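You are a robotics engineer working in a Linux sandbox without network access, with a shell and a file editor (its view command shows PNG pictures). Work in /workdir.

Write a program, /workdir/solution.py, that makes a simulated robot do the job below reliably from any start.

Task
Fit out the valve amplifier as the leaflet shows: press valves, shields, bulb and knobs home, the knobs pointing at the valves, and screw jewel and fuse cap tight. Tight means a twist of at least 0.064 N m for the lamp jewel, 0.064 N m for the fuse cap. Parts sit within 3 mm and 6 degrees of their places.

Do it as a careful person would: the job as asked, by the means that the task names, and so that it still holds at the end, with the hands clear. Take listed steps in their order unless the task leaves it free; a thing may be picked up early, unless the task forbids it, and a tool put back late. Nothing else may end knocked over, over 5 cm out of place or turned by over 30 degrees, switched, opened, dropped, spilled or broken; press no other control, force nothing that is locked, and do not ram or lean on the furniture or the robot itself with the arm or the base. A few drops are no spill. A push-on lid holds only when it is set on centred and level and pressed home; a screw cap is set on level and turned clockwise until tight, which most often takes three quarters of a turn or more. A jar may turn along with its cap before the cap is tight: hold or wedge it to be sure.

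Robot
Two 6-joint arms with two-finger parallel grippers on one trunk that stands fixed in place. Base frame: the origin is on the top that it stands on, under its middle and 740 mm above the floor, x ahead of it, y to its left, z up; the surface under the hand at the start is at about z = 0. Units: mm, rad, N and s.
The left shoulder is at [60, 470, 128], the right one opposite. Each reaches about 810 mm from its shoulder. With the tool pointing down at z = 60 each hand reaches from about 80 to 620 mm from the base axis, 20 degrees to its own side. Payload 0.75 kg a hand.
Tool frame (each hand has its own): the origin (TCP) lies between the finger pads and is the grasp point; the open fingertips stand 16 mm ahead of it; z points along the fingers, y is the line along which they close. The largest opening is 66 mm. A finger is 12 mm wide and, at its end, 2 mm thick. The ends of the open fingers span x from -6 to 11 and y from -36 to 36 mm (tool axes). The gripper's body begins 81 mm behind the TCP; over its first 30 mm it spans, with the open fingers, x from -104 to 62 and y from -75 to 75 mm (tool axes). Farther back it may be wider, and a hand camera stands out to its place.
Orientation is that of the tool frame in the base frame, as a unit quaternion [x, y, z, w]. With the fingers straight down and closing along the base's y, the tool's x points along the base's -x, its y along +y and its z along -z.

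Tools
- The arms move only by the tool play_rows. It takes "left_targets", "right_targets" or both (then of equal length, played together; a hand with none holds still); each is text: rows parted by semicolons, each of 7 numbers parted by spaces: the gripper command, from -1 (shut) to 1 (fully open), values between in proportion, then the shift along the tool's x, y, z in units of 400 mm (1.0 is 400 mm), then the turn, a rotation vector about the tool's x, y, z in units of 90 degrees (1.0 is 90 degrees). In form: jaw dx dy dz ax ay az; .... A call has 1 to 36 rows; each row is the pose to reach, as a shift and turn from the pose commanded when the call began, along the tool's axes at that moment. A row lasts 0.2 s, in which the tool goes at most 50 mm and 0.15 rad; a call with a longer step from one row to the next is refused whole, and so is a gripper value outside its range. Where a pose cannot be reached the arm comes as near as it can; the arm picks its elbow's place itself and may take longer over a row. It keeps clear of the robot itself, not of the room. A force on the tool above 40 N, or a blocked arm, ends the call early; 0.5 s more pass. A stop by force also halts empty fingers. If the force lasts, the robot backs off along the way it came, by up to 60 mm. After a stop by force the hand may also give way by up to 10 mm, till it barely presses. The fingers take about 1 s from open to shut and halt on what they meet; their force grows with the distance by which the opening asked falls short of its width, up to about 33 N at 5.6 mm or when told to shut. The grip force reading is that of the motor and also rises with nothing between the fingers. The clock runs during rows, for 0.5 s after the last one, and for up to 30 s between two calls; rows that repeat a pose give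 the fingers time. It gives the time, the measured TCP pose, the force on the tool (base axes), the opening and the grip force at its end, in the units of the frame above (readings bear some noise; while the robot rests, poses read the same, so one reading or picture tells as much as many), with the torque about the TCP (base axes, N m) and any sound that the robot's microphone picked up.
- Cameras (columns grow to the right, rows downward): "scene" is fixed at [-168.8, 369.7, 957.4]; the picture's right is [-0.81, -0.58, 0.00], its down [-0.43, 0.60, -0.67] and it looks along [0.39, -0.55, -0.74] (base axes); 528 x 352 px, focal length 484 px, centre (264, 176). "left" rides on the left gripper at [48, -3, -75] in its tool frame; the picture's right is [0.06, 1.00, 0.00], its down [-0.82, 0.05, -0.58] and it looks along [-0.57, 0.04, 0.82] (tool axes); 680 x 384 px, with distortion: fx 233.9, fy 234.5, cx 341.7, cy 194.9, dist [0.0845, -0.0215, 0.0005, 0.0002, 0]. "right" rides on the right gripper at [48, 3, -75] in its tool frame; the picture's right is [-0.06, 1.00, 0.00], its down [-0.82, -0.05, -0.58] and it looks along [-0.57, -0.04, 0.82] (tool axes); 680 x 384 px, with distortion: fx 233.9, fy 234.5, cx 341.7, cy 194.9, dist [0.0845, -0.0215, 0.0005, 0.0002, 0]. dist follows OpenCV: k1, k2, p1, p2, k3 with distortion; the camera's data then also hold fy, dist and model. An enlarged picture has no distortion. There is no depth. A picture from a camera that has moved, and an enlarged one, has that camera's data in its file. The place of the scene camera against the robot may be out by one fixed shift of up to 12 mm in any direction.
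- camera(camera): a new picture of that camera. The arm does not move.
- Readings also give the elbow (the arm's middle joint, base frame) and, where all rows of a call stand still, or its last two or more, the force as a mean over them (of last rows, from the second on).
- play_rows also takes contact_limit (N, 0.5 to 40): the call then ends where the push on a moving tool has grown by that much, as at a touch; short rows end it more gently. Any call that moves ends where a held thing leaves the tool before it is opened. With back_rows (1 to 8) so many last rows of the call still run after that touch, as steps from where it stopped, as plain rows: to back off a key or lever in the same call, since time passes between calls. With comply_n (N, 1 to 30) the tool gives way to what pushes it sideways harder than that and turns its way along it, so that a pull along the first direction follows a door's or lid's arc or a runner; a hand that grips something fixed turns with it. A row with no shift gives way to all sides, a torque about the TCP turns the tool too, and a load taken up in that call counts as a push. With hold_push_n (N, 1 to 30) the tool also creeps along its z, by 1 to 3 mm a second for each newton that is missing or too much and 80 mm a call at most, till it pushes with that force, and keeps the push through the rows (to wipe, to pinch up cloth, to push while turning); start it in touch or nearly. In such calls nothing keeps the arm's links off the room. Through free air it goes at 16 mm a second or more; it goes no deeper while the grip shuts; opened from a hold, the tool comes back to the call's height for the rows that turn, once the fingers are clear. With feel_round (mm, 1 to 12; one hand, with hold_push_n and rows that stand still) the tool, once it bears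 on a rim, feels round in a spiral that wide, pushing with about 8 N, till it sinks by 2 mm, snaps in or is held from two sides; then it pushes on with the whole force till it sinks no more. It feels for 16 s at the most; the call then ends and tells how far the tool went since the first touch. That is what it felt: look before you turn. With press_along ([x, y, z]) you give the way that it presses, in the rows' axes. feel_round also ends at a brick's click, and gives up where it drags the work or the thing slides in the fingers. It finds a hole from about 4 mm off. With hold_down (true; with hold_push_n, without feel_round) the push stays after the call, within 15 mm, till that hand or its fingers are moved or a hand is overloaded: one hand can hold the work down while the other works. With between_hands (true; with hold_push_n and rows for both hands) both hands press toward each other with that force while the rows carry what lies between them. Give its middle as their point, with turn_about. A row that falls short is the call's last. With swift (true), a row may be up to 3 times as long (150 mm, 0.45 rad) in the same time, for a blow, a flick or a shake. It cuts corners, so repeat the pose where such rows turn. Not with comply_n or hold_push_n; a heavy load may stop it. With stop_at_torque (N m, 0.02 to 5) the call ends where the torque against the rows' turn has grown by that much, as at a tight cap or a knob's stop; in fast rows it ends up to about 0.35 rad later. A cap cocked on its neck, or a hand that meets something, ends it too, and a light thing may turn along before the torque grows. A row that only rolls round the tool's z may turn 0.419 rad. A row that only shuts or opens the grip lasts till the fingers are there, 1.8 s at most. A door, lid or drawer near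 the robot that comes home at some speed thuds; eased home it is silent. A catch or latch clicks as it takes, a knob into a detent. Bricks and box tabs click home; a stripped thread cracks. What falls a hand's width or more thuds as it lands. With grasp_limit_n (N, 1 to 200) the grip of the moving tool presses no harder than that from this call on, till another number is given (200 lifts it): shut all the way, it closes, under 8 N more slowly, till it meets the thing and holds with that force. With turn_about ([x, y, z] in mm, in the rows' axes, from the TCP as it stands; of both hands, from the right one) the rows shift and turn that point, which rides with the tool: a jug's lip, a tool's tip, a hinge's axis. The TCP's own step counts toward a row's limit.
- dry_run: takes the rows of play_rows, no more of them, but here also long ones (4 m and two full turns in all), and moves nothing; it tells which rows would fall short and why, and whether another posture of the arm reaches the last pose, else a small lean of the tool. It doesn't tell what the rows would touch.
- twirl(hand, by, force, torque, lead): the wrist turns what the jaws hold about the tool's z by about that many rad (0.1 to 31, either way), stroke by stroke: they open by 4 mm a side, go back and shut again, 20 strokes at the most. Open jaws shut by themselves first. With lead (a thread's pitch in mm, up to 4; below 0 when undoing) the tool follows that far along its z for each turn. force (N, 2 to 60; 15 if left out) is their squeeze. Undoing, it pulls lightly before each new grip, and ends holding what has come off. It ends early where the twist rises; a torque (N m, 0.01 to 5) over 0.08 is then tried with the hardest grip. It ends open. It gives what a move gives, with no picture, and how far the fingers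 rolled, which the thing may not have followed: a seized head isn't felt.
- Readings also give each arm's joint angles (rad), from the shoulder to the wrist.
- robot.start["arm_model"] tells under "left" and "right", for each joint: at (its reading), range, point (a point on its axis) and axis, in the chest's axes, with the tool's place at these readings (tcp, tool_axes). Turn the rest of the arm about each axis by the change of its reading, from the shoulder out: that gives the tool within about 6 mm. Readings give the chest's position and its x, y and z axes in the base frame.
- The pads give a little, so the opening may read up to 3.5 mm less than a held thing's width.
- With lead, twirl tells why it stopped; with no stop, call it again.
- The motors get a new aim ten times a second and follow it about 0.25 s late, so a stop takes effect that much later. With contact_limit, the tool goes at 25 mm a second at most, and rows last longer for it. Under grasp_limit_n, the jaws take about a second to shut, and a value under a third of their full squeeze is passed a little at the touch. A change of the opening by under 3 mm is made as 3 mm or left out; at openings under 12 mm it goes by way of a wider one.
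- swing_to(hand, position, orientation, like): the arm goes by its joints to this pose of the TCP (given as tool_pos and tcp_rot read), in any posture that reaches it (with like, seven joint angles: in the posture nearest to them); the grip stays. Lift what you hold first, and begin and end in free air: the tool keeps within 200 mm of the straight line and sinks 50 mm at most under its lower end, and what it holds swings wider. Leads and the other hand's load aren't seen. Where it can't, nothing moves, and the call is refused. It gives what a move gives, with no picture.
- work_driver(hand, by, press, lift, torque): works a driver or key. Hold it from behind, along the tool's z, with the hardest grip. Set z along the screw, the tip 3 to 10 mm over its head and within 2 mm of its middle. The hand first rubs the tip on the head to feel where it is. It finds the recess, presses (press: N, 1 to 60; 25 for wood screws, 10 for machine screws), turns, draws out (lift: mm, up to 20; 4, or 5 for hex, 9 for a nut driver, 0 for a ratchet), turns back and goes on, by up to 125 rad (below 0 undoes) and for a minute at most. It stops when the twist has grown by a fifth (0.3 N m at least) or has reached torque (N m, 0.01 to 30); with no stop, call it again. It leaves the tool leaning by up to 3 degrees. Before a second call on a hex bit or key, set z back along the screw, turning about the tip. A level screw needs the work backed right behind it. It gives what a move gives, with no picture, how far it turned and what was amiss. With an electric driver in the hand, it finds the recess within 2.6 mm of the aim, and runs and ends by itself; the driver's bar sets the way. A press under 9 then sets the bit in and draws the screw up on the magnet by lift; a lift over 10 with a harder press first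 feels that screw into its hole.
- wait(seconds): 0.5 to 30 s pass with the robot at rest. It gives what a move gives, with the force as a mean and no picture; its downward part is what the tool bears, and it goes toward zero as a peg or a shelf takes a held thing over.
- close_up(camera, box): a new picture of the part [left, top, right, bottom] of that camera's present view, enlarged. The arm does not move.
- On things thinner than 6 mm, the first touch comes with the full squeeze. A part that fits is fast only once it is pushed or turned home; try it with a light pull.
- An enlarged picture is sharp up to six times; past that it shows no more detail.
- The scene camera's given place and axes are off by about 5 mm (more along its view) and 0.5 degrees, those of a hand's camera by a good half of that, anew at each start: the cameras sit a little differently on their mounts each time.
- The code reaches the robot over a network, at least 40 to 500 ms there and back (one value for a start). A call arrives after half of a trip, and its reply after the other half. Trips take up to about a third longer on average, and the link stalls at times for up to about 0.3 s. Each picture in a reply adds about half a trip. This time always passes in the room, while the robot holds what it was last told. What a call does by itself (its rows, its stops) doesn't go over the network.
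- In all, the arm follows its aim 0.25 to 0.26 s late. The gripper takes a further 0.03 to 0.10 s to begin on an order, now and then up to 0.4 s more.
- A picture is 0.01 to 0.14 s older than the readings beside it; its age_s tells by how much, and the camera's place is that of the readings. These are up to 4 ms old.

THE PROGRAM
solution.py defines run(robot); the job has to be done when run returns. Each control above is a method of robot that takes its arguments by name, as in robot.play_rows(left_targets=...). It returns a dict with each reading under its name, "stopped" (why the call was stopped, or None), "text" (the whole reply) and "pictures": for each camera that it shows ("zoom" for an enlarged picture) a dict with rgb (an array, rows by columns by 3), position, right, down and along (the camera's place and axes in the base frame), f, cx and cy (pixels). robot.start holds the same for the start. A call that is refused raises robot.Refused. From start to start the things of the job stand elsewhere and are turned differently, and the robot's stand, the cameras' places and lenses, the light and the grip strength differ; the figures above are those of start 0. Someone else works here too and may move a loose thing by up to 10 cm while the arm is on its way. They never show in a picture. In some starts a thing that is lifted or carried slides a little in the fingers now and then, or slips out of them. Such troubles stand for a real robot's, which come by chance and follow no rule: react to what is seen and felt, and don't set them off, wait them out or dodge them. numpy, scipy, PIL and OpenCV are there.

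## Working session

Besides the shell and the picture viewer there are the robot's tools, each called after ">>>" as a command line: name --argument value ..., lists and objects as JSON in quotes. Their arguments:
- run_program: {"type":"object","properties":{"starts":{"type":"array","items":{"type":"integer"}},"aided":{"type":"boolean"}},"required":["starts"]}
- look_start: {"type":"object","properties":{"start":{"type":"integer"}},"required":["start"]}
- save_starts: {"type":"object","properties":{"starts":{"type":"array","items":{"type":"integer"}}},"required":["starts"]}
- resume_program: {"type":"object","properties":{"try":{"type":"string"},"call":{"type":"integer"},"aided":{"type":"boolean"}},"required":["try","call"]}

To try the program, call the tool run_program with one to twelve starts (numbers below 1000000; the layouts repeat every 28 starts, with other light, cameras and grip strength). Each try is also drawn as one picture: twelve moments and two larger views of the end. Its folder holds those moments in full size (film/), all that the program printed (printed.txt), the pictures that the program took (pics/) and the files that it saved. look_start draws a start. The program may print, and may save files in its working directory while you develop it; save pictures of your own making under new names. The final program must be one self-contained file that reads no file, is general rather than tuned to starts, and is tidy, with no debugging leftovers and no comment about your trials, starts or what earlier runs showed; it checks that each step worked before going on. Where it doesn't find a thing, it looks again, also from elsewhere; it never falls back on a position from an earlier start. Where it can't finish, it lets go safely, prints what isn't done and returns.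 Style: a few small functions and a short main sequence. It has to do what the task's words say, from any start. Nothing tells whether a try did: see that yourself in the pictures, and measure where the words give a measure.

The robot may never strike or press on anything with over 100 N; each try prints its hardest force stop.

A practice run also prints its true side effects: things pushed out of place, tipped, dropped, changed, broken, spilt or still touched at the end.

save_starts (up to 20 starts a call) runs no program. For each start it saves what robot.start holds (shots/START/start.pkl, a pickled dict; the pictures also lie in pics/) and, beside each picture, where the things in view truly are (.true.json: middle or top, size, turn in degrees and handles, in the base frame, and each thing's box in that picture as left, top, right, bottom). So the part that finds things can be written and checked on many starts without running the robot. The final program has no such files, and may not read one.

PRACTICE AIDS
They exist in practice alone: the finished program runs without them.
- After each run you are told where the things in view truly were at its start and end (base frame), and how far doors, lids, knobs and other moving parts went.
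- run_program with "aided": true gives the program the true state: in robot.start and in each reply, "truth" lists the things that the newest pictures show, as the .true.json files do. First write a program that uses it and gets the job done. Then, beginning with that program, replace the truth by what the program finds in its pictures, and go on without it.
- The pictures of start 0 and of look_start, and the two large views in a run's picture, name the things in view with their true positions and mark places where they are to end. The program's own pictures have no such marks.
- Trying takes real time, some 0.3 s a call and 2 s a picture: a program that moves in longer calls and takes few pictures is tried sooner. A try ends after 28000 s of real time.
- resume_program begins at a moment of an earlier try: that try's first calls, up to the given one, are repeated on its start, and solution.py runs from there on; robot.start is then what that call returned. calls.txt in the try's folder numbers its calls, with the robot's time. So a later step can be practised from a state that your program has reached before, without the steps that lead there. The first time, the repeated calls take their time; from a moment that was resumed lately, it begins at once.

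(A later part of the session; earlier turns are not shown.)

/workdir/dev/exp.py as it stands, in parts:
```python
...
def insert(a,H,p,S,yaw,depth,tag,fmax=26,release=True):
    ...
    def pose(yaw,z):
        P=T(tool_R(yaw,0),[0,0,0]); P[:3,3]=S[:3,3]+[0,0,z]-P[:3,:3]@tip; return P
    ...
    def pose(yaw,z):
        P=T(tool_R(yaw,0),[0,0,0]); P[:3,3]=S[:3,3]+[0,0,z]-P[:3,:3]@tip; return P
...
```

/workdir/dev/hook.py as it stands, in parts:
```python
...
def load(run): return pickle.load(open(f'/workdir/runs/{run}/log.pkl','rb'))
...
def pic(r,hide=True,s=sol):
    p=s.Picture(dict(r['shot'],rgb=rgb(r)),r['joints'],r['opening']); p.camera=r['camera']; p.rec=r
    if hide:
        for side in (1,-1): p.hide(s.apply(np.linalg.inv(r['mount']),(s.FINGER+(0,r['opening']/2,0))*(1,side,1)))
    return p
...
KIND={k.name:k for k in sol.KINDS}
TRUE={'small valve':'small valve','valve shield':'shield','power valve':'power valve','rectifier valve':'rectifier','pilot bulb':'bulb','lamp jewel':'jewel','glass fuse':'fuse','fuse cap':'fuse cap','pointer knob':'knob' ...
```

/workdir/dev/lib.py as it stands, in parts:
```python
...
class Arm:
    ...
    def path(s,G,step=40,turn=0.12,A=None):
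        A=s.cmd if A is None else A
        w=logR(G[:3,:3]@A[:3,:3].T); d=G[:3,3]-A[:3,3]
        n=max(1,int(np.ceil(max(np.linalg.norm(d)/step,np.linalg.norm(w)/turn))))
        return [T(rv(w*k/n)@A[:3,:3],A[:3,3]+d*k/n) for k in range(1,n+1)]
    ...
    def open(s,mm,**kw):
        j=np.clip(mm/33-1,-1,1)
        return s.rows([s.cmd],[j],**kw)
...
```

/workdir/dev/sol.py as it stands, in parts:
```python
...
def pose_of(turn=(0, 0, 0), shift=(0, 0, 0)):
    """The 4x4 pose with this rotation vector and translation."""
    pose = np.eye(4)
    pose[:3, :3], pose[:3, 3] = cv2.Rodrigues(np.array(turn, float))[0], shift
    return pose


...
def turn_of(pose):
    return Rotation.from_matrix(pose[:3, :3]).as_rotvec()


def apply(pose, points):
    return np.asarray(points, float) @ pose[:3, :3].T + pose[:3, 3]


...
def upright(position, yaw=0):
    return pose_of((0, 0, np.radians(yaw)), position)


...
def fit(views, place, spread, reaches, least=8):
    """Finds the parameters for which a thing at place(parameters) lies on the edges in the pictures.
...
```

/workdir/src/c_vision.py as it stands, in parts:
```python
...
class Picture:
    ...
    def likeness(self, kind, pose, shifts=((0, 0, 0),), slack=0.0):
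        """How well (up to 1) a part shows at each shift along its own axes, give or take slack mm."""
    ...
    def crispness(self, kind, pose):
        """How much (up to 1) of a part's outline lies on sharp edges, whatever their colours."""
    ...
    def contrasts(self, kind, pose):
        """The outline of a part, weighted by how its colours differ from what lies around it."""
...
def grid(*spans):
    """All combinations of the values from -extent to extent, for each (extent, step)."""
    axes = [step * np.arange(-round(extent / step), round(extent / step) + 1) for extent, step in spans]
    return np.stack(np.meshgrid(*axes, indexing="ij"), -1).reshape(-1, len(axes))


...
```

```bash
cd /workdir; cat src/g_take.py src/h_fit.py; cat dev/full.py dev/tracing.py
```

```text
# ---------------------------------------------------------------- finding and taking a part

def body(kind, pose):
    return apply(pose, np.r_[lathe((0, kind.radius / 2)), np.concatenate([points for points, _ in kind.solids])])


def look_for(arm, bench, lookout, kinds):
    """Adds the missing parts of these kinds that show from a lookout to the bench."""
    kinds = sorted(filter(bench.missing, kinds), key=lambda kind: -kind.radius)
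    if not kinds:
        return
    arm.travel(lookout)
    picture = arm.look_past_fingers((170, 0, 510, 192))
    for kind in kinds:
        for part in bench.loose + bench.fitted:
            picture.hide(apply(inv(picture.camera), body(*part)))
        found = sightings(picture, kind, kind.foot)[:bench.missing(kind)]
        bench.loose += [(kind, pose) for likeness, pose in found if likeness > 0.36]


def survey(arm, bench, first=0):
    """Finds the loose parts from their lookouts, and from beside these where some do not show."""
    bench.loose = []
    asides = [(0, 0, 0, 0, 0), (-50, 0, 0, 20, 0), (40, 0, 0, -20, 0), (0, 60, 0, 0, 0), (0, -60, 0, 0, 0),
              (-110, 0, 0, 30, 0)]
    for aside in asides[first:] + asides[:first]:
        for lookout in (OVER_BOARD, OVER_KNOBS, OVER_TRAY):
            look_for(arm, bench, np.add(lookout, aside), [kind for kind in KINDS if kind.lookout == lookout])


def overlook(arm, position):
    """A stance from which the camera has a good view of a place on the table."""
    way = position - arm.shoulder()
    pitch = np.clip((norm(way[:2]) - 400) / 7, 0, 30)
    return np.r_[position[:2] - 2.5 * pitch * way[:2] / norm(way[:2]), CLEAR, heading(way), pitch]


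def locate(arm, kind, pose, within):
    """Looks closely at a loose part and returns its pose."""
    picture = arm.look_at(kind, pose, within + 7)
    rough = search(picture, kind, pose, grid((within, 1), (within, 1), (0, 1)), range(-20, 21, 10), 0.7)[1]
    score, pose = best_match(picture, kind, (pose, rough), (2, 2, 0.1))
    if score < 0.5:
        raise Trouble("it is not where it was seen")
    return pose


def holds(arm, kind):
    return arm.jaw == -1 and arm.opening > kind.width - 3


def check_grip(arm, kind):
    if not holds(arm, kind) or arm.opening > kind.width + (14 if kind.pointed else 3):
        raise Trouble("it is not rightly between the fingers")


@dataclass
class Held:
    """A part in the hand."""
    kind: Kind
    pose: np.ndarray    # in the tool frame
    yaw: float          # of the hand when it fits the part
    source: np.ndarray  # the part's pose before it was taken
    grasp: np.ndarray   # the stance that took it


def take(arm, bench, kind, place):
    """Picks up the part of this kind that is easiest to get at."""
    stock = [part for part in bench.loose if part[0] is kind]
    if not stock:
        raise Trouble("it was not found")
    part = max(stock, key=lambda part: sum(way[0] for way in plan(arm, bench, *part, place)))
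    arm.travel(overlook(arm, part[1][:3, 3]))
    pose = locate(arm, kind, part[1], 10)
    (_, room, grasp), (_, room_there, put) = plan(arm, bench, kind, pose, place)
    if min(room, room_there) < -1:
        raise Trouble("there is no room for the hand")
    bench.tried.append(grasp)
    arm.grip(kind.gape)
    arm.travel(grasp)
    over = kind.height - kind.grasp + 10
    arm.lower(grasp, over + 12, over)
    pose = locate(arm, kind, pose, 3)
    grasp = np.r_[pose[:2, 3], grasp[2:]]
    arm.lower(grasp, over - 5, over / 3, 0)
    if norm((arm.stance() - grasp)[:3]) > 6:
        raise Trouble("the hand does not get down to it")
    arm.grip(0)
    check_grip(arm, kind)
    foot = apply(inv(arm.tool(arm.joints)), pose[:3, 3]) * (1, 0, 1)
    flipped = kind.pointed and abs(wrap(heading(pose[:3, 0]) - grasp[3])) > 90
    in_hand = pose_of((0, np.radians(arm.stance()[4] - 180), 0), foot) @ upright((0, 0, 0), 180 * flipped)
    bench.loose = [other for other in bench.loose if other is not part]
    arm.move(raised(grasp, 10), step=4)
    arm.move(raised(grasp, 35), step=10)
    return Held(kind, in_hand, put[3], pose, grasp)


# ---------------------------------------------------------------- fitting a part

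def seat_at(arm, held, position, yaw):
    """Works at the held part's foot, and returns the stance that has it upright at a position."""
    arm.work_at(held.pose[:3, 3])
    turn = 0 if held.kind.pointed else yaw
    return arm.unwound(stance_of(upright(position, turn) @ inv(held.pose), arm.tip))


def look_in_hand(arm, held):
    """Finds how far a knob has slid across the fingers, or a tall part has swivelled between them."""
    kind = held.kind
    picture = arm.look_at(kind, arm.tool(arm.joints) @ held.pose, 25)
    tool = picture.camera @ inv(arm.mount)
    if kind.pointed:
        guess = search(picture, kind, tool @ held.pose, grid((8, 1), (0, 1), (0, 1)), [0], 0.7)[1]
        pose = refine(picture, kind, guess, (1.5, 0.7, 0.3))[1]
    else:
        guesses = [tool @ held.pose @ kind.swivel(lean) for lean in np.radians(range(-15, 16, 3))]
        pose = best_match(picture, kind, guesses, (0.7, 0.7, 1.2), 0.1)[1]
    held.pose = inv(tool) @ pose


def line_up(arm, held, place, missed):
    """Brings the held part over its place. Returns the stance that has it home."""
    kind = held.kind
    check_grip(arm, kind)
    seat = seat_at(arm, held, (*place, kind.home), held.yaw)
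    arm.travel(seat)
    check_grip(arm, kind)
    arm.lower(seat, kind.depth + 35, kind.depth + 20)
    check_grip(arm, kind)
    if kind.pointed or kind.tall and missed:
        look_in_hand(arm, held)
    seat = seat_at(arm, held, (*place, kind.home), held.yaw)
    if abs(seat[4] - held.grasp[4]) > 12 or seat[4] > MOST_PITCH + 5:
        raise Trouble("it has swivelled in the fingers")
    return seat


def bear_down(arm, load, most):
    """Pushes a little harder than the load, and straight down."""
    lead = min(arm.stance()[2] - 2 - arm.goal[2], 0)
    arm.move(raised(arm.goal, lead), step=2, push=min(max(load + 3, arm.push + 1.5), most))


def lead_in(arm, kind, seat, missed):
    """Lowers the part gently. Returns the force that the arm reads in free air, or None if the part meets a rim."""
    arm.lower(seat, kind.depth + 13, kind.depth + 8, kind.depth + 3)
    free = arm.force
    if missed and kind.fixing == "snap" and not kind.tall:
        arm.feel()
        return free if norm(arm.goal[:3] - seat[:3]) < 6 else None
    for _ in range(30):
        load, sunk = arm.force - free, seat[2] + kind.depth - arm.stance()[2]
        most = 5 + kind.drag * (1 if sunk > 1 else 0.45)
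        if arm.snapped() or sunk > min(0.4 * kind.depth, 8):
            return free
        if load > most or arm.stopped:
            return None
        if load > 3 and kind.tall:
            bear_down(arm, load, most + 3)
        else:
            arm.move(raised(arm.goal, -1.5))
    return None


def press(arm, level, free, most):
    """Goes on down to this level, pushing harder as it resists, until there is a snap or most newtons."""
    for _ in range(30):
        load = arm.force - free
        if arm.snapped() or load > most - 2 or arm.stance()[2] < level - 7:
            return
        if load > 3 and most > 10:
            bear_down(arm, load, most)
        else:
            arm.move(raised(arm.goal, -10 if arm.goal[2] > level + 22 else -3 if most > 10 else -1.5), step=3)
        if arm.stopped:
            return


def set_in(arm, held, place):
    """Brings the part into its place, trying round about where it meets a rim. Returns the stance of that place."""
    kind = held.kind
    asides = [(0, 0), (0, 0), (1.5, 0), (-1.5, 0), (0, 1.5), (0, -1.5), (3, 0), (-3, 0)]
    for misses, (forward, left) in enumerate(asides):
        seat = line_up(arm, held, place, misses > 0)
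        seat[:3] += apply(upright((0, 0, 0), seat[3]), (forward, left, 0))
        free = lead_in(arm, kind, seat, misses > 0)
        if free is not None:
            press(arm, seat[2], free, kind.force)
            off = arm.stance() - seat
            slid = off[2] < -5 and norm(off[:2]) < 2.5
            if arm.snapped() or slid or kind.fixing != "snap" and off[2] < 4:
                return seat
        arm.move(raised(arm.goal, seat[2] + kind.depth + 10 - arm.goal[2]), step=5)
    raise Trouble("it does not go into its place")


def let_go(arm, kind):
    """Eases off, opens the fingers and lifts them clear of the part."""
    if arm.push:
        arm.move(arm.goal)
    if arm.jaw == -1:
        arm.grip(max(kind.width, arm.opening) + 9)
    arm.work_at(PADS)
    arm.move(raised(arm.goal, kind.height - kind.grasp + 20), step=8)


def press_top(arm, kind, seat):
    """Presses the part that stands in its place home with the fingertips."""
    top = np.r_[seat[:2], kind.home + kind.height, seat[3], min(seat[4], 10)]
    arm.travel(top)
    arm.grip(kind.hole)
    arm.work_at(FINGERTIPS)
    arm.lower(top, 30, 20, 14, 9)
    press(arm, top[2], arm.force, 32)
    arm.move(raised(top, 20), step=5)
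    arm.work_at(PADS)


def screw(arm, bench, kind, seat):
    """Turns the part clockwise, stroke by stroke, until two strokes running are stopped by its twist."""
    first, last = sweep(arm, bench, kind, seat[:2], seat[4])
    tip, top, stops = arm.tip, arm.stance()[2], 0
    for stroke in range(22):
        start = np.r_[seat[:2], top - min(0.3 * stroke, 2.5), first, seat[4]]
        arm.move(np.r_[start[:3], last, start[4]], push=2, stop_at_torque=0.13)
        stops = stops + 1 if arm.stopped else 0
        if stops == 2:
            return
        if stops:
            let_go(arm, kind)
            arm.work_at(tip)
            arm.travel(start)
            arm.lower(start, 35, 20, 10, 0)
        else:
            arm.grip(kind.width + 7)
            arm.move(start)
        arm.grip(0)
        check_grip(arm, kind)
    raise Trouble("it does not come tight")


def put_down(arm, held, position):
    """Stands the held part at a position."""
    seat = seat_at(arm, held, position, held.grasp[3])
    seat[3] = held.grasp[3]
    arm.travel(seat)
    arm.lower(seat, 40, 28, 20)
    press(arm, seat[2], arm.force, 7)
    let_go(arm, held.kind)


def install(arm, bench, held, place):
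    """Puts the held part in its place and makes it fast."""
    kind, arm.sounds = held.kind, []
    if kind.pointed and arm.opening > kind.width + 2.5:
        raise Trouble("it is askew in the fingers")
    seat = set_in(arm, held, place)
    if kind.fixing == "screw":
        screw(arm, bench, kind, seat)
    let_go(arm, kind)
    if kind.fixing == "snap" and not arm.snapped():
        press_top(arm, kind, seat)
        if not arm.snapped():
            raise Trouble("it does not snap home")


def free_hand(arm, bench, kind, held):
    """Leaves the hand empty and high, whatever it was doing."""
    arm.adrift = True
    if held and holds(arm, kind):
        put_down(arm, held, free_spot(arm, bench, kind, *held.grasp[3:]) if kind.pointed else held.source[:3, 3])
    else:
        let_go(arm, kind)
    arm.travel(arm.goal)


def fit_part(arm, bench, kind, place):
    """Fits one part. After a mishap it looks over the bench again and starts anew."""
    for attempt in range(5):
        held = None
        try:
            held = take(arm, bench, kind, place)
            install(arm, bench, held, place)
            bench.fitted.append((kind, upright((*place, kind.home))))
            return
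        except (Trouble, arm.robot.Refused) as trouble:
            print(f"{kind.name}: {trouble}")
            free_hand(arm, bench, kind, held)
            if attempt == 4:
                raise
            survey(arm, bench, attempt)


def run(robot):
    arm, bench = Arm(robot), Bench()
    try:
        calibrate(arm)
        survey(arm, bench)
        for kind in KINDS:
            for place in kind.places:
                fit_part(arm, bench, kind, place)
        arm.travel((-120, 0, 170, 0, 20))
    except (Trouble, robot.Refused) as trouble:
        left = ", ".join(f"{bench.wanted(kind)} x {kind.name}" for kind in KINDS if bench.wanted(kind))
        print(f"Stopped because {trouble}. Not fitted: {left}.")
import sys; sys.path.insert(0,'/workdir/dev')

import tracing as tr
from hook import Proxy,S,save,sol
RESUME=None; LAST=18
def run(robot):
    robot=Proxy(robot); first=0; fails=0
    try:
        if RESUME: arm,bench=tr.restore(robot,'/workdir/runs/%s/ck%d.pkl'%RESUME); first=RESUME[1]
        else:
            arm,bench=sol.Arm(robot),sol.Bench(); sol.calibrate(arm); sol.survey(arm,bench)
        for i,(kind,place) in list(enumerate([(k,p) for k in sol.KINDS for p in k.places]))[first:LAST]:
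            tr.checkpoint(arm,bench,i); tr.say(kind.name,place)
            try: sol.fit_part(arm,bench,kind,place)
            except sol.Trouble as e:
                print(i,'FAILED'); tr.say('FAILED',e); bench.fitted.append((kind,sol.upright((*place,kind.home)))); fails+=1
                if fails>1: break
        arm.travel((-120,0,170,0,20)); S['tag']='end'; arm.look()
    finally: save()
"""dev only: traces the steps into trace.txt"""
from hook import *
import hook
from numpy.linalg import inv,norm
OUT=open('trace.txt','w',buffering=1); W=sol.upright((378,-210,51.5))
def say(*a): print(*a,file=OUT)
hook.print=say; print=__builtins__["print"]
sol.print=lambda *a:(say('TROUBLE',*a),print(S.get('i'),*a,end='; '))
def wrapf(owner,name,after=None,before=None):
    f=getattr(owner,name)
    def g(*a,**k):
        if before: before(*a,**k)
        r=f(*a,**k)
        if after: after(r,*a,**k)
        return r
    setattr(owner,name,g)
def tag(t):
    def f(*a,**k): S['tag']=t
    return f
def refined(r,picture,kind,pose,*a,**k):
    if S['tag']=='lookout': return
    picture.rec['marks'].append((kind.name,r[1],'%.2f'%r[0]))
    say(f"  pic{len(LOG)-1} {S['tag']} like {r[0]:.2f} crisp {picture.crispness(kind,r[1]):.2f} at",r[1][:3,3].round(1),'head %.0f tilt %.1f'%(sol.heading(r[1][:3,0]),np.degrees(np.arccos(min(1,r[1][2,2])))))
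wrapf(sol,'refine',refined)
for n,t in (('survey','lookout'),('take','take'),('line_up','hover'),('lead_in','lead'),('press','press'),('screw','screw'),('let_go','letgo'),('press_top','top'),('put_down','down'),('inspect','inspect')):
    if hasattr(sol,n): wrapf(sol,n,before=tag(t))
wrapf(sol,'survey',lambda r,arm,bench,*a:say('  survey',[(k.name[:2],*p[:2,3].round().astype(int).tolist()) for k,p in bench.loose]))
wrapf(sol,'lead_in',lambda r,*a:say('  led in' if r is not None else '  MISS'))
wrapf(sol,'press_top',before=lambda *a:say('  TOP'))
wrapf(sol,'sweep',lambda r,*a:say('  sweep',np.round(r)))
wrapf(sol,'take',lambda r,arm,*a:say('  took, opening',arm.opening,'held',r.pose[:3,3].round(1),'grasp',r.grasp.round(),'yaw',round(r.yaw),'head %.0f'%sol.heading(r.source[:3,0])))
def lined(r,arm,held,place,missed):
    if LOG[-1]['n']!=S['n']:
        if 'truth' not in arm.robot.start or not S.get('hover',1): return say('  seat',(r-np.r_[place,held.kind.home,0,0]).round(1))
        arm.look_at(held.kind,arm.tool(arm.joints)@held.pose,25)
    rec=LOG[-1]; k=held.kind; tool=rec['camera']@inv(rec['mount']); P=tool@held.pose; c=sol.apply(P,(3.1*k.pointed,0,k.height/2)); txt=''
    t=min([t for t in rec['truth'] or [] if TRUE.get(t['name'])==k.name],key=lambda t:norm(sol.apply(inv(W),t['centre'])-c),default=None)
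    if t and norm(sol.apply(inv(W),t['centre'])-c)<25: txt='TRUE %.1f,%.1f,%.1f/%d'%(*(sol.upright((0,0,0),r[3])[:3,:3].T@(sol.apply(inv(W),t['centre'])-c)),t['tilt'])
    say('  seat',(r-np.r_[place,k.home,0,0]).round(1),'tip',arm.tip.round(1),'opening',arm.opening,txt)
wrapf(sol,'line_up',lined)
def moved(r,arm,goal,*a,**k):
    if S['tag']:
        e=arm.stance()-goal
        say(f"    {S['n']} {S['tag']} z {arm.stance()[2]:.1f} yaw {arm.stance()[3]:.0f} err {e[0]:.1f} {e[1]:.1f} {e[2]:.1f} {e[3]:.1f} {e[4]:.1f} push {k.get('push',0):.0f} F",np.round(arm.robot.last['right_contact_force']).astype(int),f"T {arm.twist:.2f} o {arm.opening}")
wrapf(sol.Arm,'move',moved)
wrapf(sol.Arm,'grip',lambda r,arm,o:say('    grip',o,'err',(arm.stance()-arm.goal)[:3].round(1),'o',arm.opening) if o==0 and S['tag']=='take' else 0)
wrapf(sol.Arm,'feel',lambda r,arm:say('    FEEL',arm.stance().round(1)))
def checkpoint(arm,bench,i):
    d={k:v for k,v in arm.__dict__.items() if k!='robot'}; S['i']=i
    b={k:[(x.name,p) for x,p in v] for k,v in bench.__dict__.items() if k!='tried'}
    pickle.dump((d,b,S['n']),open(f'ck{i}.pkl','wb')); say(f"== {i} call {S['n']} t {S['time']:.0f}")
def restore(robot,path):
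    d,b,n=pickle.load(open(path,'rb')); arm=sol.Arm.__new__(sol.Arm); arm.__dict__.update(d); arm.robot=robot; S['n']=n
    bench=sol.Bench(); bench.__dict__.update({k:[(KIND[x],p) for x,p in v] for k,v in b.items()})
    if 'right_tool_pos' in robot.start: arm.read(robot.start)
    return arm,bench

_la=sol.Arm.look_at
def look_at(arm,kind,pose,margin):
    p=_la(arm,kind,pose,margin); p.rec['expected']=(kind.name,pose); return p
sol.Arm.look_at=look_at
```

```bash
cd /workdir; cat dev/show2.py; cat dev/hook.py; ls runs/036_start2169 runs/036_start2169/pics | head -120; python dev/t_big.py 8 036
```

```text
"""show2.py k run:idx,idx ... : fit in green, expected in cyan"""
from hook import *
k=float(sys.argv[1]); ims=[]
for a in sys.argv[2:]:
    run,sel=a.split(':'); L=load(run.replace('s','_start'))
    idx=[i for i,r in enumerate(L) if r['tag']==sel] if not sel[0].isdigit() else [int(x) for x in sel.split(',')]
    for i in idx:
        r=L[i]; p=pic(r); im=draw(p,[(KIND[n],P,t) for n,P,t in r['marks']],mask=False)
        if 'expected' in r and not r['marks']:
            P=np.linalg.inv(p.camera)@r['expected'][1]
            for u,v in p.trace(p.outline(KIND[r['expected'][0]],P,30),P)[0]: cv2.circle(im,(int(u),int(v)),1,(255,255,0),-1)
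        cv2.putText(im,f'{run}:{i}',(5,25),0,.9,(255,255,0),2); ims.append(cv2.resize(im,None,fx=k,fy=k,interpolation=cv2.INTER_AREA))
cv2.imwrite('/workdir/view/a.png',mont(ims,min(len(ims),int(1700/(680*k)))))
"""dev only: logs pictures and state"""
import sys,pickle,time,os,numpy as np,cv2
sys.path.insert(0,'/workdir/dev')
import sol
np.set_printoptions(precision=2,suppress=True,linewidth=170)
LOG=[]; S=dict(n=0,tag='',truth={},time=0)
class Proxy:
    def __init__(s,r): s.r=r; s.start=r.start; s.Refused=r.Refused; s.last=r.start
    def __getattr__(s,name):
        def f(**k):
            r=getattr(s.r,name)(**k); S['n']+=1
            if name in('camera','close_up'): S['shot']=list(r['pictures'].values())[0]; S['truthnow']=r.get('truth')
            else:
                s.last=r; S['time']=r['time_s']
                for l in r['text'].split('\n'):
                    if 'heard:' in l or not l.startswith(('left','right_','right joints','time_s','chest','stopped','the right tool went')): print('   ',S['n'],l[:150])
                if r.get('stopped') and 'it sank' not in r['stopped']: print('    STOP',S['n'],r['stopped'][:170])
            return r
        return f
_look=sol.Arm.look
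def look(a,box=None):
    p=_look(a,box); sh=dict(S['shot']); sh['jpg']=cv2.imencode('.png',sh.pop('rgb'))[1]
    p.rec=dict(shot=sh,joints=p.joints,opening=p.opening,camera=p.camera,mount=a.mount,chassis=a.chassis,tag=S['tag'],truth=S['truthnow'],n=S['n'],box=box,marks=[],goal=a.goal.copy())
    LOG.append(p.rec); return p
sol.Arm.look=look
def save(): pickle.dump(LOG,open('log.pkl','wb'))
def load(run): return pickle.load(open(f'/workdir/runs/{run}/log.pkl','rb'))
def rgb(r): return cv2.imdecode(r['shot']['jpg'],1)
def pic(r,hide=True,s=sol):
    p=s.Picture(dict(r['shot'],rgb=rgb(r)),r['joints'],r['opening']); p.camera=r['camera']; p.rec=r
    if hide:
        for side in (1,-1): p.hide(s.apply(np.linalg.inv(r['mount']),(s.FINGER+(0,r['opening']/2,0))*(1,side,1)))
    return p
def draw(p,items,k=1,gain=1.3,mask=True):
    im=np.clip(rgb(p.rec)[...,::-1]*gain,0,255).astype(np.uint8)
    if mask: im[np.isnan(p.colours[...,0])]+=np.array([40,0,40],np.uint8)
    im=cv2.resize(im,None,fx=k,fy=k,interpolation=cv2.INTER_CUBIC)
    for kind,pose,txt in items:
        P=np.linalg.inv(p.camera)@pose; uv=(p.trace(p.outline(kind,P,40),P)[0]+.5)*k-.5
        for u,v in uv:
            if abs(u)<1e4 and abs(v)<1e4: cv2.circle(im,(int(u*8+.5),int(v*8+.5)),6,(0,255,0),-1,cv2.LINE_AA,3)
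        if txt: cv2.putText(im,txt,(int(np.clip(uv[:,0].max(),0,im.shape[1]-110)),int(np.clip(uv[:,1].mean(),12,im.shape[0]-3))),0,.45,(0,255,255),1)
    return im
def mont(ims,cols):
    h=max(i.shape[0] for i in ims); w=max(i.shape[1] for i in ims); M=np.zeros(((len(ims)+cols-1)//cols*h,cols*w,3),np.uint8)
    for i,im in enumerate(ims): M[i//cols*h:i//cols*h+im.shape[0],i%cols*w:i%cols*w+im.shape[1]]=im
    return M
KIND={k.name:k for k in sol.KINDS}
TRUE={'small valve':'small valve','valve shield':'shield','power valve':'power valve','rectifier valve':'rectifier','pilot bulb':'bulb','lamp jewel':'jewel','glass fuse':'fuse','fuse cap':'fuse cap','pointer knob':'knob'}
runs/036_start2169:
calls.txt
ck0.pkl
ck1.pkl
ck10.pkl
ck11.pkl
ck12.pkl
ck13.pkl
ck14.pkl
ck15.pkl
ck16.pkl
ck17.pkl
ck2.pkl
ck3.pkl
ck4.pkl
ck5.pkl
ck6.pkl
ck7.pkl
ck8.pkl
ck9.pkl
film
film.png
log.pkl
pics
printed.txt
solution.py
trace.txt

runs/036_start2169/pics:
000_left.json
000_left.png
000_right.json
000_right.png
000_scene.json
000_scene.png
003_right.json
003_right.png
006_right.json
006_right.png
008_right.json
008_right.png
012_right.json
012_right.png
014_right.json
014_right.png
017_right.json
017_right.png
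019_right.json
019_right.png
022_right.json
022_right.png
024_right.json
024_right.png
027_right.json
027_right.png
031_zoom.json
031_zoom.png
034_zoom.json
034_zoom.png
037_zoom.json
037_zoom.png
040_zoom.json
040_zoom.png
046_zoom.json
046_zoom.png
059_zoom.json
059_zoom.png
078_zoom.json
078_zoom.png
084_zoom.json
084_zoom.png
096_zoom.json
096_zoom.png
1002_zoom.json
1002_zoom.png
1017_zoom.json
1017_zoom.png
1041_right.json
1041_right.png
114_zoom.json
114_zoom.png
120_zoom.json
120_zoom.png
133_zoom.json
133_zoom.png
151_zoom.json
151_zoom.png
156_zoom.json
156_zoom.png
168_zoom.json
168_zoom.png
199_zoom.json
199_zoom.png
204_zoom.json
204_zoom.png
216_zoom.json
216_zoom.png
244_zoom.json
244_zoom.png
249_zoom.json
249_zoom.png
261_zoom.json
261_zoom.png
292_zoom.json
292_zoom.png
297_zoom.json
297_zoom.png
309_zoom.json
309_zoom.png
330_zoom.json
330_zoom.png
335_zoom.json
335_zoom.png
347_zoom.json
347_zoom.png
366_zoom.json
366_zoom.png
371_zoom.json
371_zoom.png
383_zoom.json
6_start2019 8 pitch 30. yaw 30 dip -5.8 o 34.8 34.8 TRUE -1.1,0.6,-0.4/1 | snap z -0.2 e -1.7 -0.8 F  0  0 23 o 34.5 | final [-2.2  0.1  1. ] 3
6_start2050 8 pitch 30. yaw 30 dip -2.6 o 35.1 35.1 TRUE 0.1,-0.6,-0.5/1 | snap z 0.7 e -0.4 -0.9 F  2  0 21 o 35.1 | final [-1.4 -0.4  0. ] 1
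6_start2079 8 pitch 30. yaw 30 dip -1.4 o 35.3 35.3 TRUE 0.5,0.6,-0.0/0 | snap z 0.7 e -1.1 -1.1 F  0  1 24 o 35.3 | final [0. 0. 0.] 1
6_start2109 8 pitch 20. yaw 30 dip -2. o 35.3 35.3 TRUE 1.7,-0.3,-0.6/0 | snap z 0.9 e -1.6 -0.6 F  1  1 20 o 35.3 | final [0. 0. 0.] 1
6_start2140 8 pitch 30. yaw 30 dip -3. o 35.1 35.1 TRUE -1.4,1.0,-0.6/1 | snap z 0.6 e 1.2 0.1 F  4  2 21 o 35.1 | final [0. 0. 0.] 1
6_start2198 8 pitch 30. yaw 30 dip 0.2 o 35.3 35.3 TRUE 0.2,-0.3,-0.4/1 | snap z 0.0 e -0.4 0.4 F  0  0 22 o 35.3 | final [0. 0. 0.] 1
6_start2228 8 pitch 10. yaw 40 dip -2. o 35.1 35.1 TRUE 0.8,0.3,-0.5/1 | snap z 0.7 e -0.3 -0.1 F  0  0 23 o 35.1 | final [0. 0. 0.] 0
6_start2257 8 pitch 40. yaw 20 dip 2. o 35.2 35.2 TRUE -0.2,0.1,-1.5/0 | snap z 0.4 e 0.3 0.4 F  2  2 19 o 35.2 | final [0. 0. 0.] 1
6_start2286 8 pitch 30. yaw 30 dip -6.2 o 34.4 34.4 TRUE -0.3,0.4,-0.5/1 | snap z 0.4 e -1.2 -0.9 F  2  0 24 o 34.0 | final [-1.4 -0.4  0. ] 2
6_start2315 8 pitch 30. yaw 30 dip -3.8 o 35.1 35.1 TRUE 0.8,0.6,-1.3/0 | snap z 0.6 e 0.2 -0.4 F  0  0 25 o 35.1 | final [0. 0. 0.] 0
6_start2333 8 pitch 20. yaw 30 dip -4.1 o 35.0 35.0 TRUE 0.7,-0.1,-0.9/0 | snap z 0.1 e -0.4 0.2 F  0  2 22 o 35.0 | final [0. 0. 0.] 0
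```

```bash
cd /workdir; python dev/show2.py 0.8 036s2169:37,38,39,40,41,42; cat runs/036_start2169/printed.txt | head -50
```

```text
8 rectifier: it has swivelled in the fingers; 8 rectifier: it was not found; 8 rectifier: it was not found; 8 rectifier: it was not found; 8 rectifier: it was not found; 8 FAILED
13 knob: it is not where it was seen; 
```

View /workdir/view/a.png

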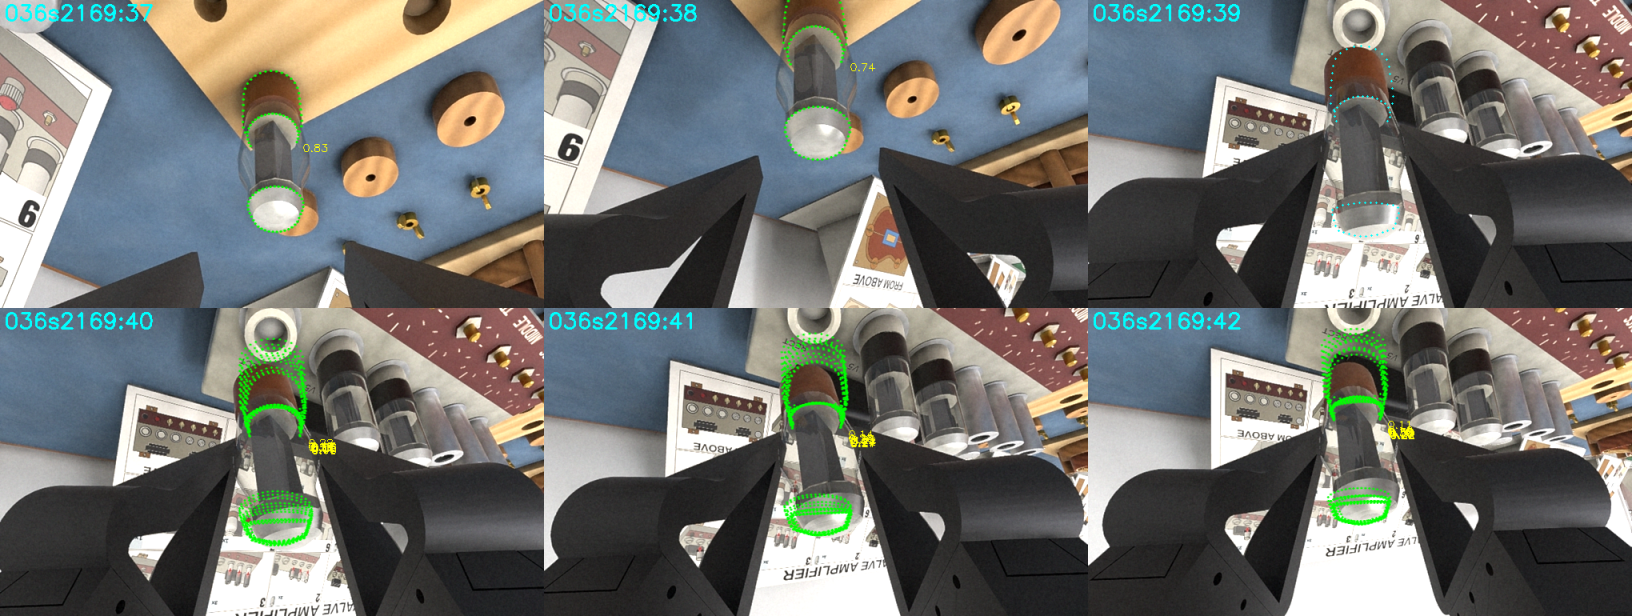

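```bash
cd /workdir; ls dev; python - <<'E'
import sys; sys.path.insert(0,'dev')
from hook import *
L=load('036_start2169')
for i in (39,40,41,42,43):
    r=L[i]; print(i,r['tag'],r['n'],[t for t in r['truth'] if 'rect' in t['name']])
E
```

```text
__pycache__
ba0.pkl
ba0.py
ba1.py
ba2.pkl
ba2.py
ba3.py
bench.pkl
build.py
cal.py
err0.pkl
err0.py
err1.py
err2.py
err3.py
exp.py
final.py
fing.pkl
fing.py
fing2.py
fr.py
full.py
geo.py
geo2.py
gt.pkl
hook.py
lib.py
man.py
mk_bench.py
montage.py
per.py
plot.py
sh.py
show.py
show2.py
showlog.py
sol.py
stiff.py
summ.py
t_as.py
t_big.py
t_box.py
t_cal.py
t_cal2.py
t_col.py
t_find.py
t_fp.py
t_h.py
t_h2.py
t_h3.py
t_i.py
t_i2.py
t_i3.py
t_i4.py
t_i5.py
t_i6.py
t_j.py
t_k.py
t_kn.py
t_l.py
t_lead.py
t_load.py
t_m.py
t_marg.py
t_mover.py
t_plan.py
t_plan2.py
t_reach.py
t_sing.py
t_snap.py
t_snap2.py
t_survey.py
t_v.py
tracing.py
vis.py
39 hover 344 [{'name': 'rectifier valve', 'centre': [378.0, -335.0, 140.0], 'size': [37.0, 37.0, 101.0], 'yaw': -122.0, 'tilt': 4, 'foot_top_z': [88.0, 192.0]}]
40 hover 365 [{'name': 'rectifier valve', 'centre': [379.0, -335.0, 141.0], 'size': [37.0, 37.0, 101.0], 'yaw': -123.0, 'tilt': 10, 'foot_top_z': [87.0, 195.0]}]
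41 hover 383 [{'name': 'rectifier valve', 'centre': [379.0, -335.0, 141.0], 'size': [37.0, 37.0, 101.0], 'yaw': -123.0, 'tilt': 19, 'foot_top_z': [85.0, 198.0]}]
42 hover 402 [{'name': 'rectifier valve', 'centre': [381.0, -335.0, 140.0], 'size': [37.0, 37.0, 101.0], 'yaw': -122.0, 'tilt': 23, 'foot_top_z': [83.0, 196.0]}]
43 hover 419 [{'name': 'rectifier valve', 'centre': [381.0, -334.0, 139.0], 'size': [37.0, 37.0, 101.0], 'yaw': -122.0, 'tilt': 21, 'foot_top_z': [83.0, 196.0]}]
```

```bash
cd /workdir; cat > dev/t_roll.py <<'E'
"""in-hand fits with roll, against the true tilt"""
from hook import *
import glob,itertools
from numpy.linalg import inv,norm
from multiprocessing import Pool
W=sol.upright((378,-210,51.5))
def sw(kind,roll,lean): return sol.pose_of((roll,lean,0),(0,0,kind.grasp))@sol.pose_of(shift=(0,0,-kind.grasp))
def refine(picture,kind,pose,spread,lean):
    moved=lambda v: pose@sol.pose_of(shift=v[:3])@sw(kind,v[3],v[4])
    tc=inv(picture.camera); pixel=picture.focal[0]/sol.apply(tc@pose,(0,0,kind.grasp))[2]
    reaches=np.maximum(pixel*np.array([1.5,1,.6,.4,.3]),1.2)
    best=moved(sol.fit([(picture,lambda s:picture.contrasts(kind,s))],lambda v:tc@moved(v),(*spread,*lean),reaches)[0])
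    return picture.likeness(kind,best,slack=.4)[0]+picture.crispness(kind,best),best
def one(run):
    out=[]
    try: L=load(run)
    except Exception: return out
    for i,r in enumerate(L):
        if r['tag']!='hover' or 'expected' not in r or not r['truth']: continue
        k=KIND[r['expected'][0]]; E=r['expected'][1]
        if not k.tall: continue
        c=sol.apply(E,(0,0,k.height/2))
        t=min([t for t in r['truth'] if TRUE.get(t['name'])==k.name],key=lambda t:norm(sol.apply(inv(W),t['centre'])-c),default=None)
        if t is None or norm(sol.apply(inv(W),t['centre'])-c)>25: continue
        p=pic(r); t0=time.process_time()
        gs=[E@sw(k,*np.radians(g)) for g in sol.grid((6,3),(24,3))]
        sc=[p.likeness(k,g,sol.grid((1,1),(1,1),(2,2)),slack=1).max() for g in gs]
        top=[E]+[gs[j] for j in np.argsort(sc)[::-1][:8]]
        res=[refine(p,k,g,(1,.7,1.5),(.05,.1)) for g in top]
        s,P=max(res,key=sol.score_of); D=inv(E)@P
        out.append(dict(run=run,i=i,kind=k.name,tilt=t['tilt'],est=np.degrees(np.arccos(min(1,P[2,2]))),s=s,s0=res[0][0],se=p.likeness(k,E,slack=.4)[0]+p.crispness(k,E),foot=D[:3,3],rot=np.degrees(sol.turn_of(D)),
            foot0=(inv(E)@res[0][1])[:3,3],rot0=np.degrees(sol.turn_of(inv(E)@res[0][1])),tc=E[:3,:3].T@(sol.apply(inv(W),t['centre'])-c),ec=sol.apply(D,(0,0,k.height/2))-(0,0,k.height/2),etilt=np.degrees(np.arccos(min(1,E[2,2]))),t=time.process_time()-t0))
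    return out
if __name__=='__main__':
    runs=sorted(os.path.basename(d) for p in sys.argv[1:] for d in glob.glob(f'/workdir/runs/{p}*'))
    R=sum(Pool(2).map(one,runs),[]); pickle.dump(R,open('/workdir/dev/roll.pkl','wb'))
    for k in ('small valve','shield','power valve','rectifier'):
        X=[r for r in R if r['kind']==k]
        print(k,len(X),'time %.1f'%np.mean([r['t'] for r in X]))
        G=[r for r in X if r['tilt']<=1 and r['etilt']<1.5]
        print('  straight',len(G),'foot mean',np.mean([r['foot'] for r in G],0),'sd',np.std([r['foot'] for r in G],0),'rot mean',np.mean([r['rot'] for r in G],0),'sd',np.std([r['rot'] for r in G],0),'true c sd',np.std([r['tc'] for r in G],0),'c err sd',np.std([r['ec']-r['tc'] for r in G],0), 's',np.percentile([r['s'] for r in G],[5,50]))
        for r in X:
            if r['tilt']>2 or abs(r['est']-r['tilt'])>3.5: print('    ',r['run'],r['i'],'true',r['tilt'],'est %.1f'%r['est'],'rot',r['rot'][:2].round(1),'foot',r['foot'].round(1),'s %.2f s0 %.2f se %.2f'%(r['s'],r['s0'],r['se']))
E
OMP_NUM_THREADS=1 timeout 570 python dev/t_roll.py 036
```

```text
small valve 36 time 0.4
  straight 36 foot mean [ 0.11 -0.14 -0.35] sd [0.39 0.44 0.7 ] rot mean [ 0.12 -0.25 -0.  ] sd [0.47 0.3  0.01] true c sd [0.63 0.56 0.8 ] c err sd [0.47 0.49 0.49] s [0.97 1.13]
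shield 36 time 0.3
  straight 36 foot mean [-0.32 -0.37  0.34] sd [0.49 0.57 0.95] rot mean [-0.27  0.07 -0.  ] sd [0.69 0.57 0.02] true c sd [0.8  0.69 1.04] c err sd [0.45 0.7  0.36] s [1.09 1.54]
power valve 24 time 0.4
  straight 24 foot mean [-0.07  0.01 -0.46] sd [0.56 0.48 0.68] rot mean [ 0.16  0.13 -0.  ] sd [0.5  0.17 0.01] true c sd [0.76 0.56 1.05] c err sd [0.41 0.44 0.54] s [1.13 1.35]
rectifier 16 time 0.4
  straight 11 foot mean [-0.1   0.11  0.2 ] sd [0.56 0.63 0.32] rot mean [ 0.12 -0.22  0.01] sd [0.54 0.4  0.02] true c sd [0.61 0.5  0.35] c err sd [0.42 0.38 0.41] s [1.32 1.46]
     036_start2169 39 true 4 est 4.3 rot [-4.5 -0.1] foot [-1.1 -5.2  1.5] s 1.56 s0 1.56 se 0.44
     036_start2169 40 true 10 est 7.8 rot [-7.  -3.9] foot [ 4.3 -8.2  1.6] s 1.36 s0 0.37 se 0.38
     036_start2169 41 true 19 est 17.2 rot [ -6.9 -15.4] foot [15.7 -7.4  3.4] s 1.35 s0 0.65 se 0.35
     036_start2169 42 true 23 est 23.1 rot [ -6.4 -21.9] foot [21.  -7.   4.2] s 1.39 s0 0.62 se 0.47
     036_start2169 43 true 21 est 20.4 rot [ -6.7 -19.1] foot [19.  -7.3  4.2] s 1.30 s0 0.55 se 0.39
```

```bash
cd /workdir; OMP_NUM_THREADS=1 timeout 570 python dev/t_roll.py 034 035 032 031 030 029 028
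```

```text
small valve 147 time 0.4
  straight 132 foot mean [0.   0.06 0.13] sd [1.1  0.5  0.69] rot mean [ 0.25 -0.01 -0.01] sd [0.73 2.56 0.03] true c sd [0.65 0.57 1.01] c err sd [0.63 0.49 0.82] s [0.82 1.07]
     028_start36 18 true 1 est 8.3 rot [-1.1  8.9] foot [-3.  -0.5  0.7] s 0.72 s0 0.52 se 0.31
     028_start36 28 true 1 est 4.5 rot [0.6 5.1] foot [-1.1  0.3  0.1] s 0.96 s0 0.37 se 0.27
     030_start33 7 true 9 est 9.1 rot [ 4.3 -8.3] foot [3.4 1.3 0.5] s 0.63 s0 0.62 se 0.49
     032_start57 21 true 1 est 5.3 rot [-1.5 -4.2] foot [ 1.7 -0.9  0.5] s 1.00 s0 0.57 se 0.29
     034_start1037 21 true 1 est 20.7 rot [ -3.7 -20. ] foot [ 7.8 -1.4  1.2] s 0.51 s0 0.38 se 0.28
     034_start45 24 true 5 est 4.4 rot [-0.2  5.1] foot [-2.1 -0.7  0.4] s 1.13 s0 0.43 se 0.44
     034_start46 24 true 5 est 3.6 rot [-0.6  4.1] foot [-3.2  0.   0.3] s 1.08 s0 1.08 se 0.78
     034_start46 26 true 3 est 2.2 rot [-0.8  2.7] foot [-1.6 -0.4  0. ] s 0.90 s0 0.89 se 0.71
     034_start46 27 true 3 est 1.1 rot [-0.4  1.6] foot [-1.2 -0.4  0.2] s 0.92 s0 0.92 se 0.88
     034_start46 28 true 9 est 8.6 rot [-1.4  8.9] foot [-3.7 -0.7 -0.1] s 1.06 s0 0.82 se 0.32
     034_start47 22 true 10 est 9.0 rot [-0.3  9.8] foot [-4.7 -0.7  0.8] s 1.04 s0 0.42 se 0.34
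     034_start47 23 true 7 est 5.6 rot [-0.6  6.2] foot [-3.2 -1.  -0.1] s 1.11 s0 1.11 se 0.20
     034_start47 24 true 6 est 20.1 rot [ 1. 21.] foot [-8.5 -0.6  0.8] s 0.84 s0 0.46 se 0.47
     034_start47 25 true 1 est 13.5 rot [ 0.5 14.2] foot [-6.8 -0.6  0.4] s 0.87 s0 0.80 se 0.38
     034_start47 26 true 0 est 9.2 rot [-1.7  9.9] foot [-3.5 -0.9 -0.1] s 0.65 s0 0.64 se 0.72
shield 123 time 0.3
  straight 121 foot mean [-0.38 -0.27  0.43] sd [0.5  0.44 0.7 ] rot mean [-0.26  0.1  -0.  ] sd [0.54 0.5  0.02] true c sd [0.74 0.68 0.84] c err sd [0.43 0.6  0.44] s [1.38 1.55]
power valve 83 time 0.4
  straight 75 foot mean [0.04 0.19 0.19] sd [2.61 0.67 0.92] rot mean [ 0.33 -0.26 -0.  ] sd [0.79 3.04 0.03] true c sd [0.83 0.55 1.21] c err sd [0.52 0.41 0.88] s [1.01 1.32]
     028_start28 36 true 1 est 5.0 rot [4.8 1.8] foot [-0.6  3.5  1.2] s 0.78 s0 0.57 se 0.42
     028_start33 33 true 1 est 4.7 rot [-0.6 -3.9] foot [ 1.9  0.1 -0.5] s 1.05 s0 0.65 se 0.47
     028_start39 43 true 1 est 25.8 rot [  2.3 -24.6] foot [20.4  1.   5.1] s 0.79 s0 0.50 se 0.29
     030_start33 23 true 3 est 3.7 rot [-0.1  3.6] foot [-2.9  0.1  1.8] s 1.29 s0 0.78 se 0.27
     032_start66 36 true 1 est 6.2 rot [2.2 6.3] foot [-5.2  1.8  0.6] s 0.65 s0 0.30 se 0.19
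rectifier 40 time 0.4
  straight 35 foot mean [0.09 0.05 0.57] sd [1.17 0.6  0.6 ] rot mean [ 0.09 -0.35  0.01] sd [0.55 1.01 0.02] true c sd [0.82 0.45 1.19] c err sd [0.54 0.4  1.05] s [1.08 1.44]
     028_start38 39 true 1 est 5.2 rot [ 0.6 -4.6] foot [4.7 0.7 0.7] s 0.69 s0 0.68 se 0.41
     035_start47 44 true 3 est 3.1 rot [ 3.  -0.3] foot [0.6 3.1 0.5] s 1.38 s0 1.33 se 0.56
```

```bash
cd /workdir; python dev/show2.py 0.8 028s39:43 034s1037:21 032s66:36 028s36:18 034s47:24,25,26 032s57:21 028s38:39
```

```text
(no output)
```

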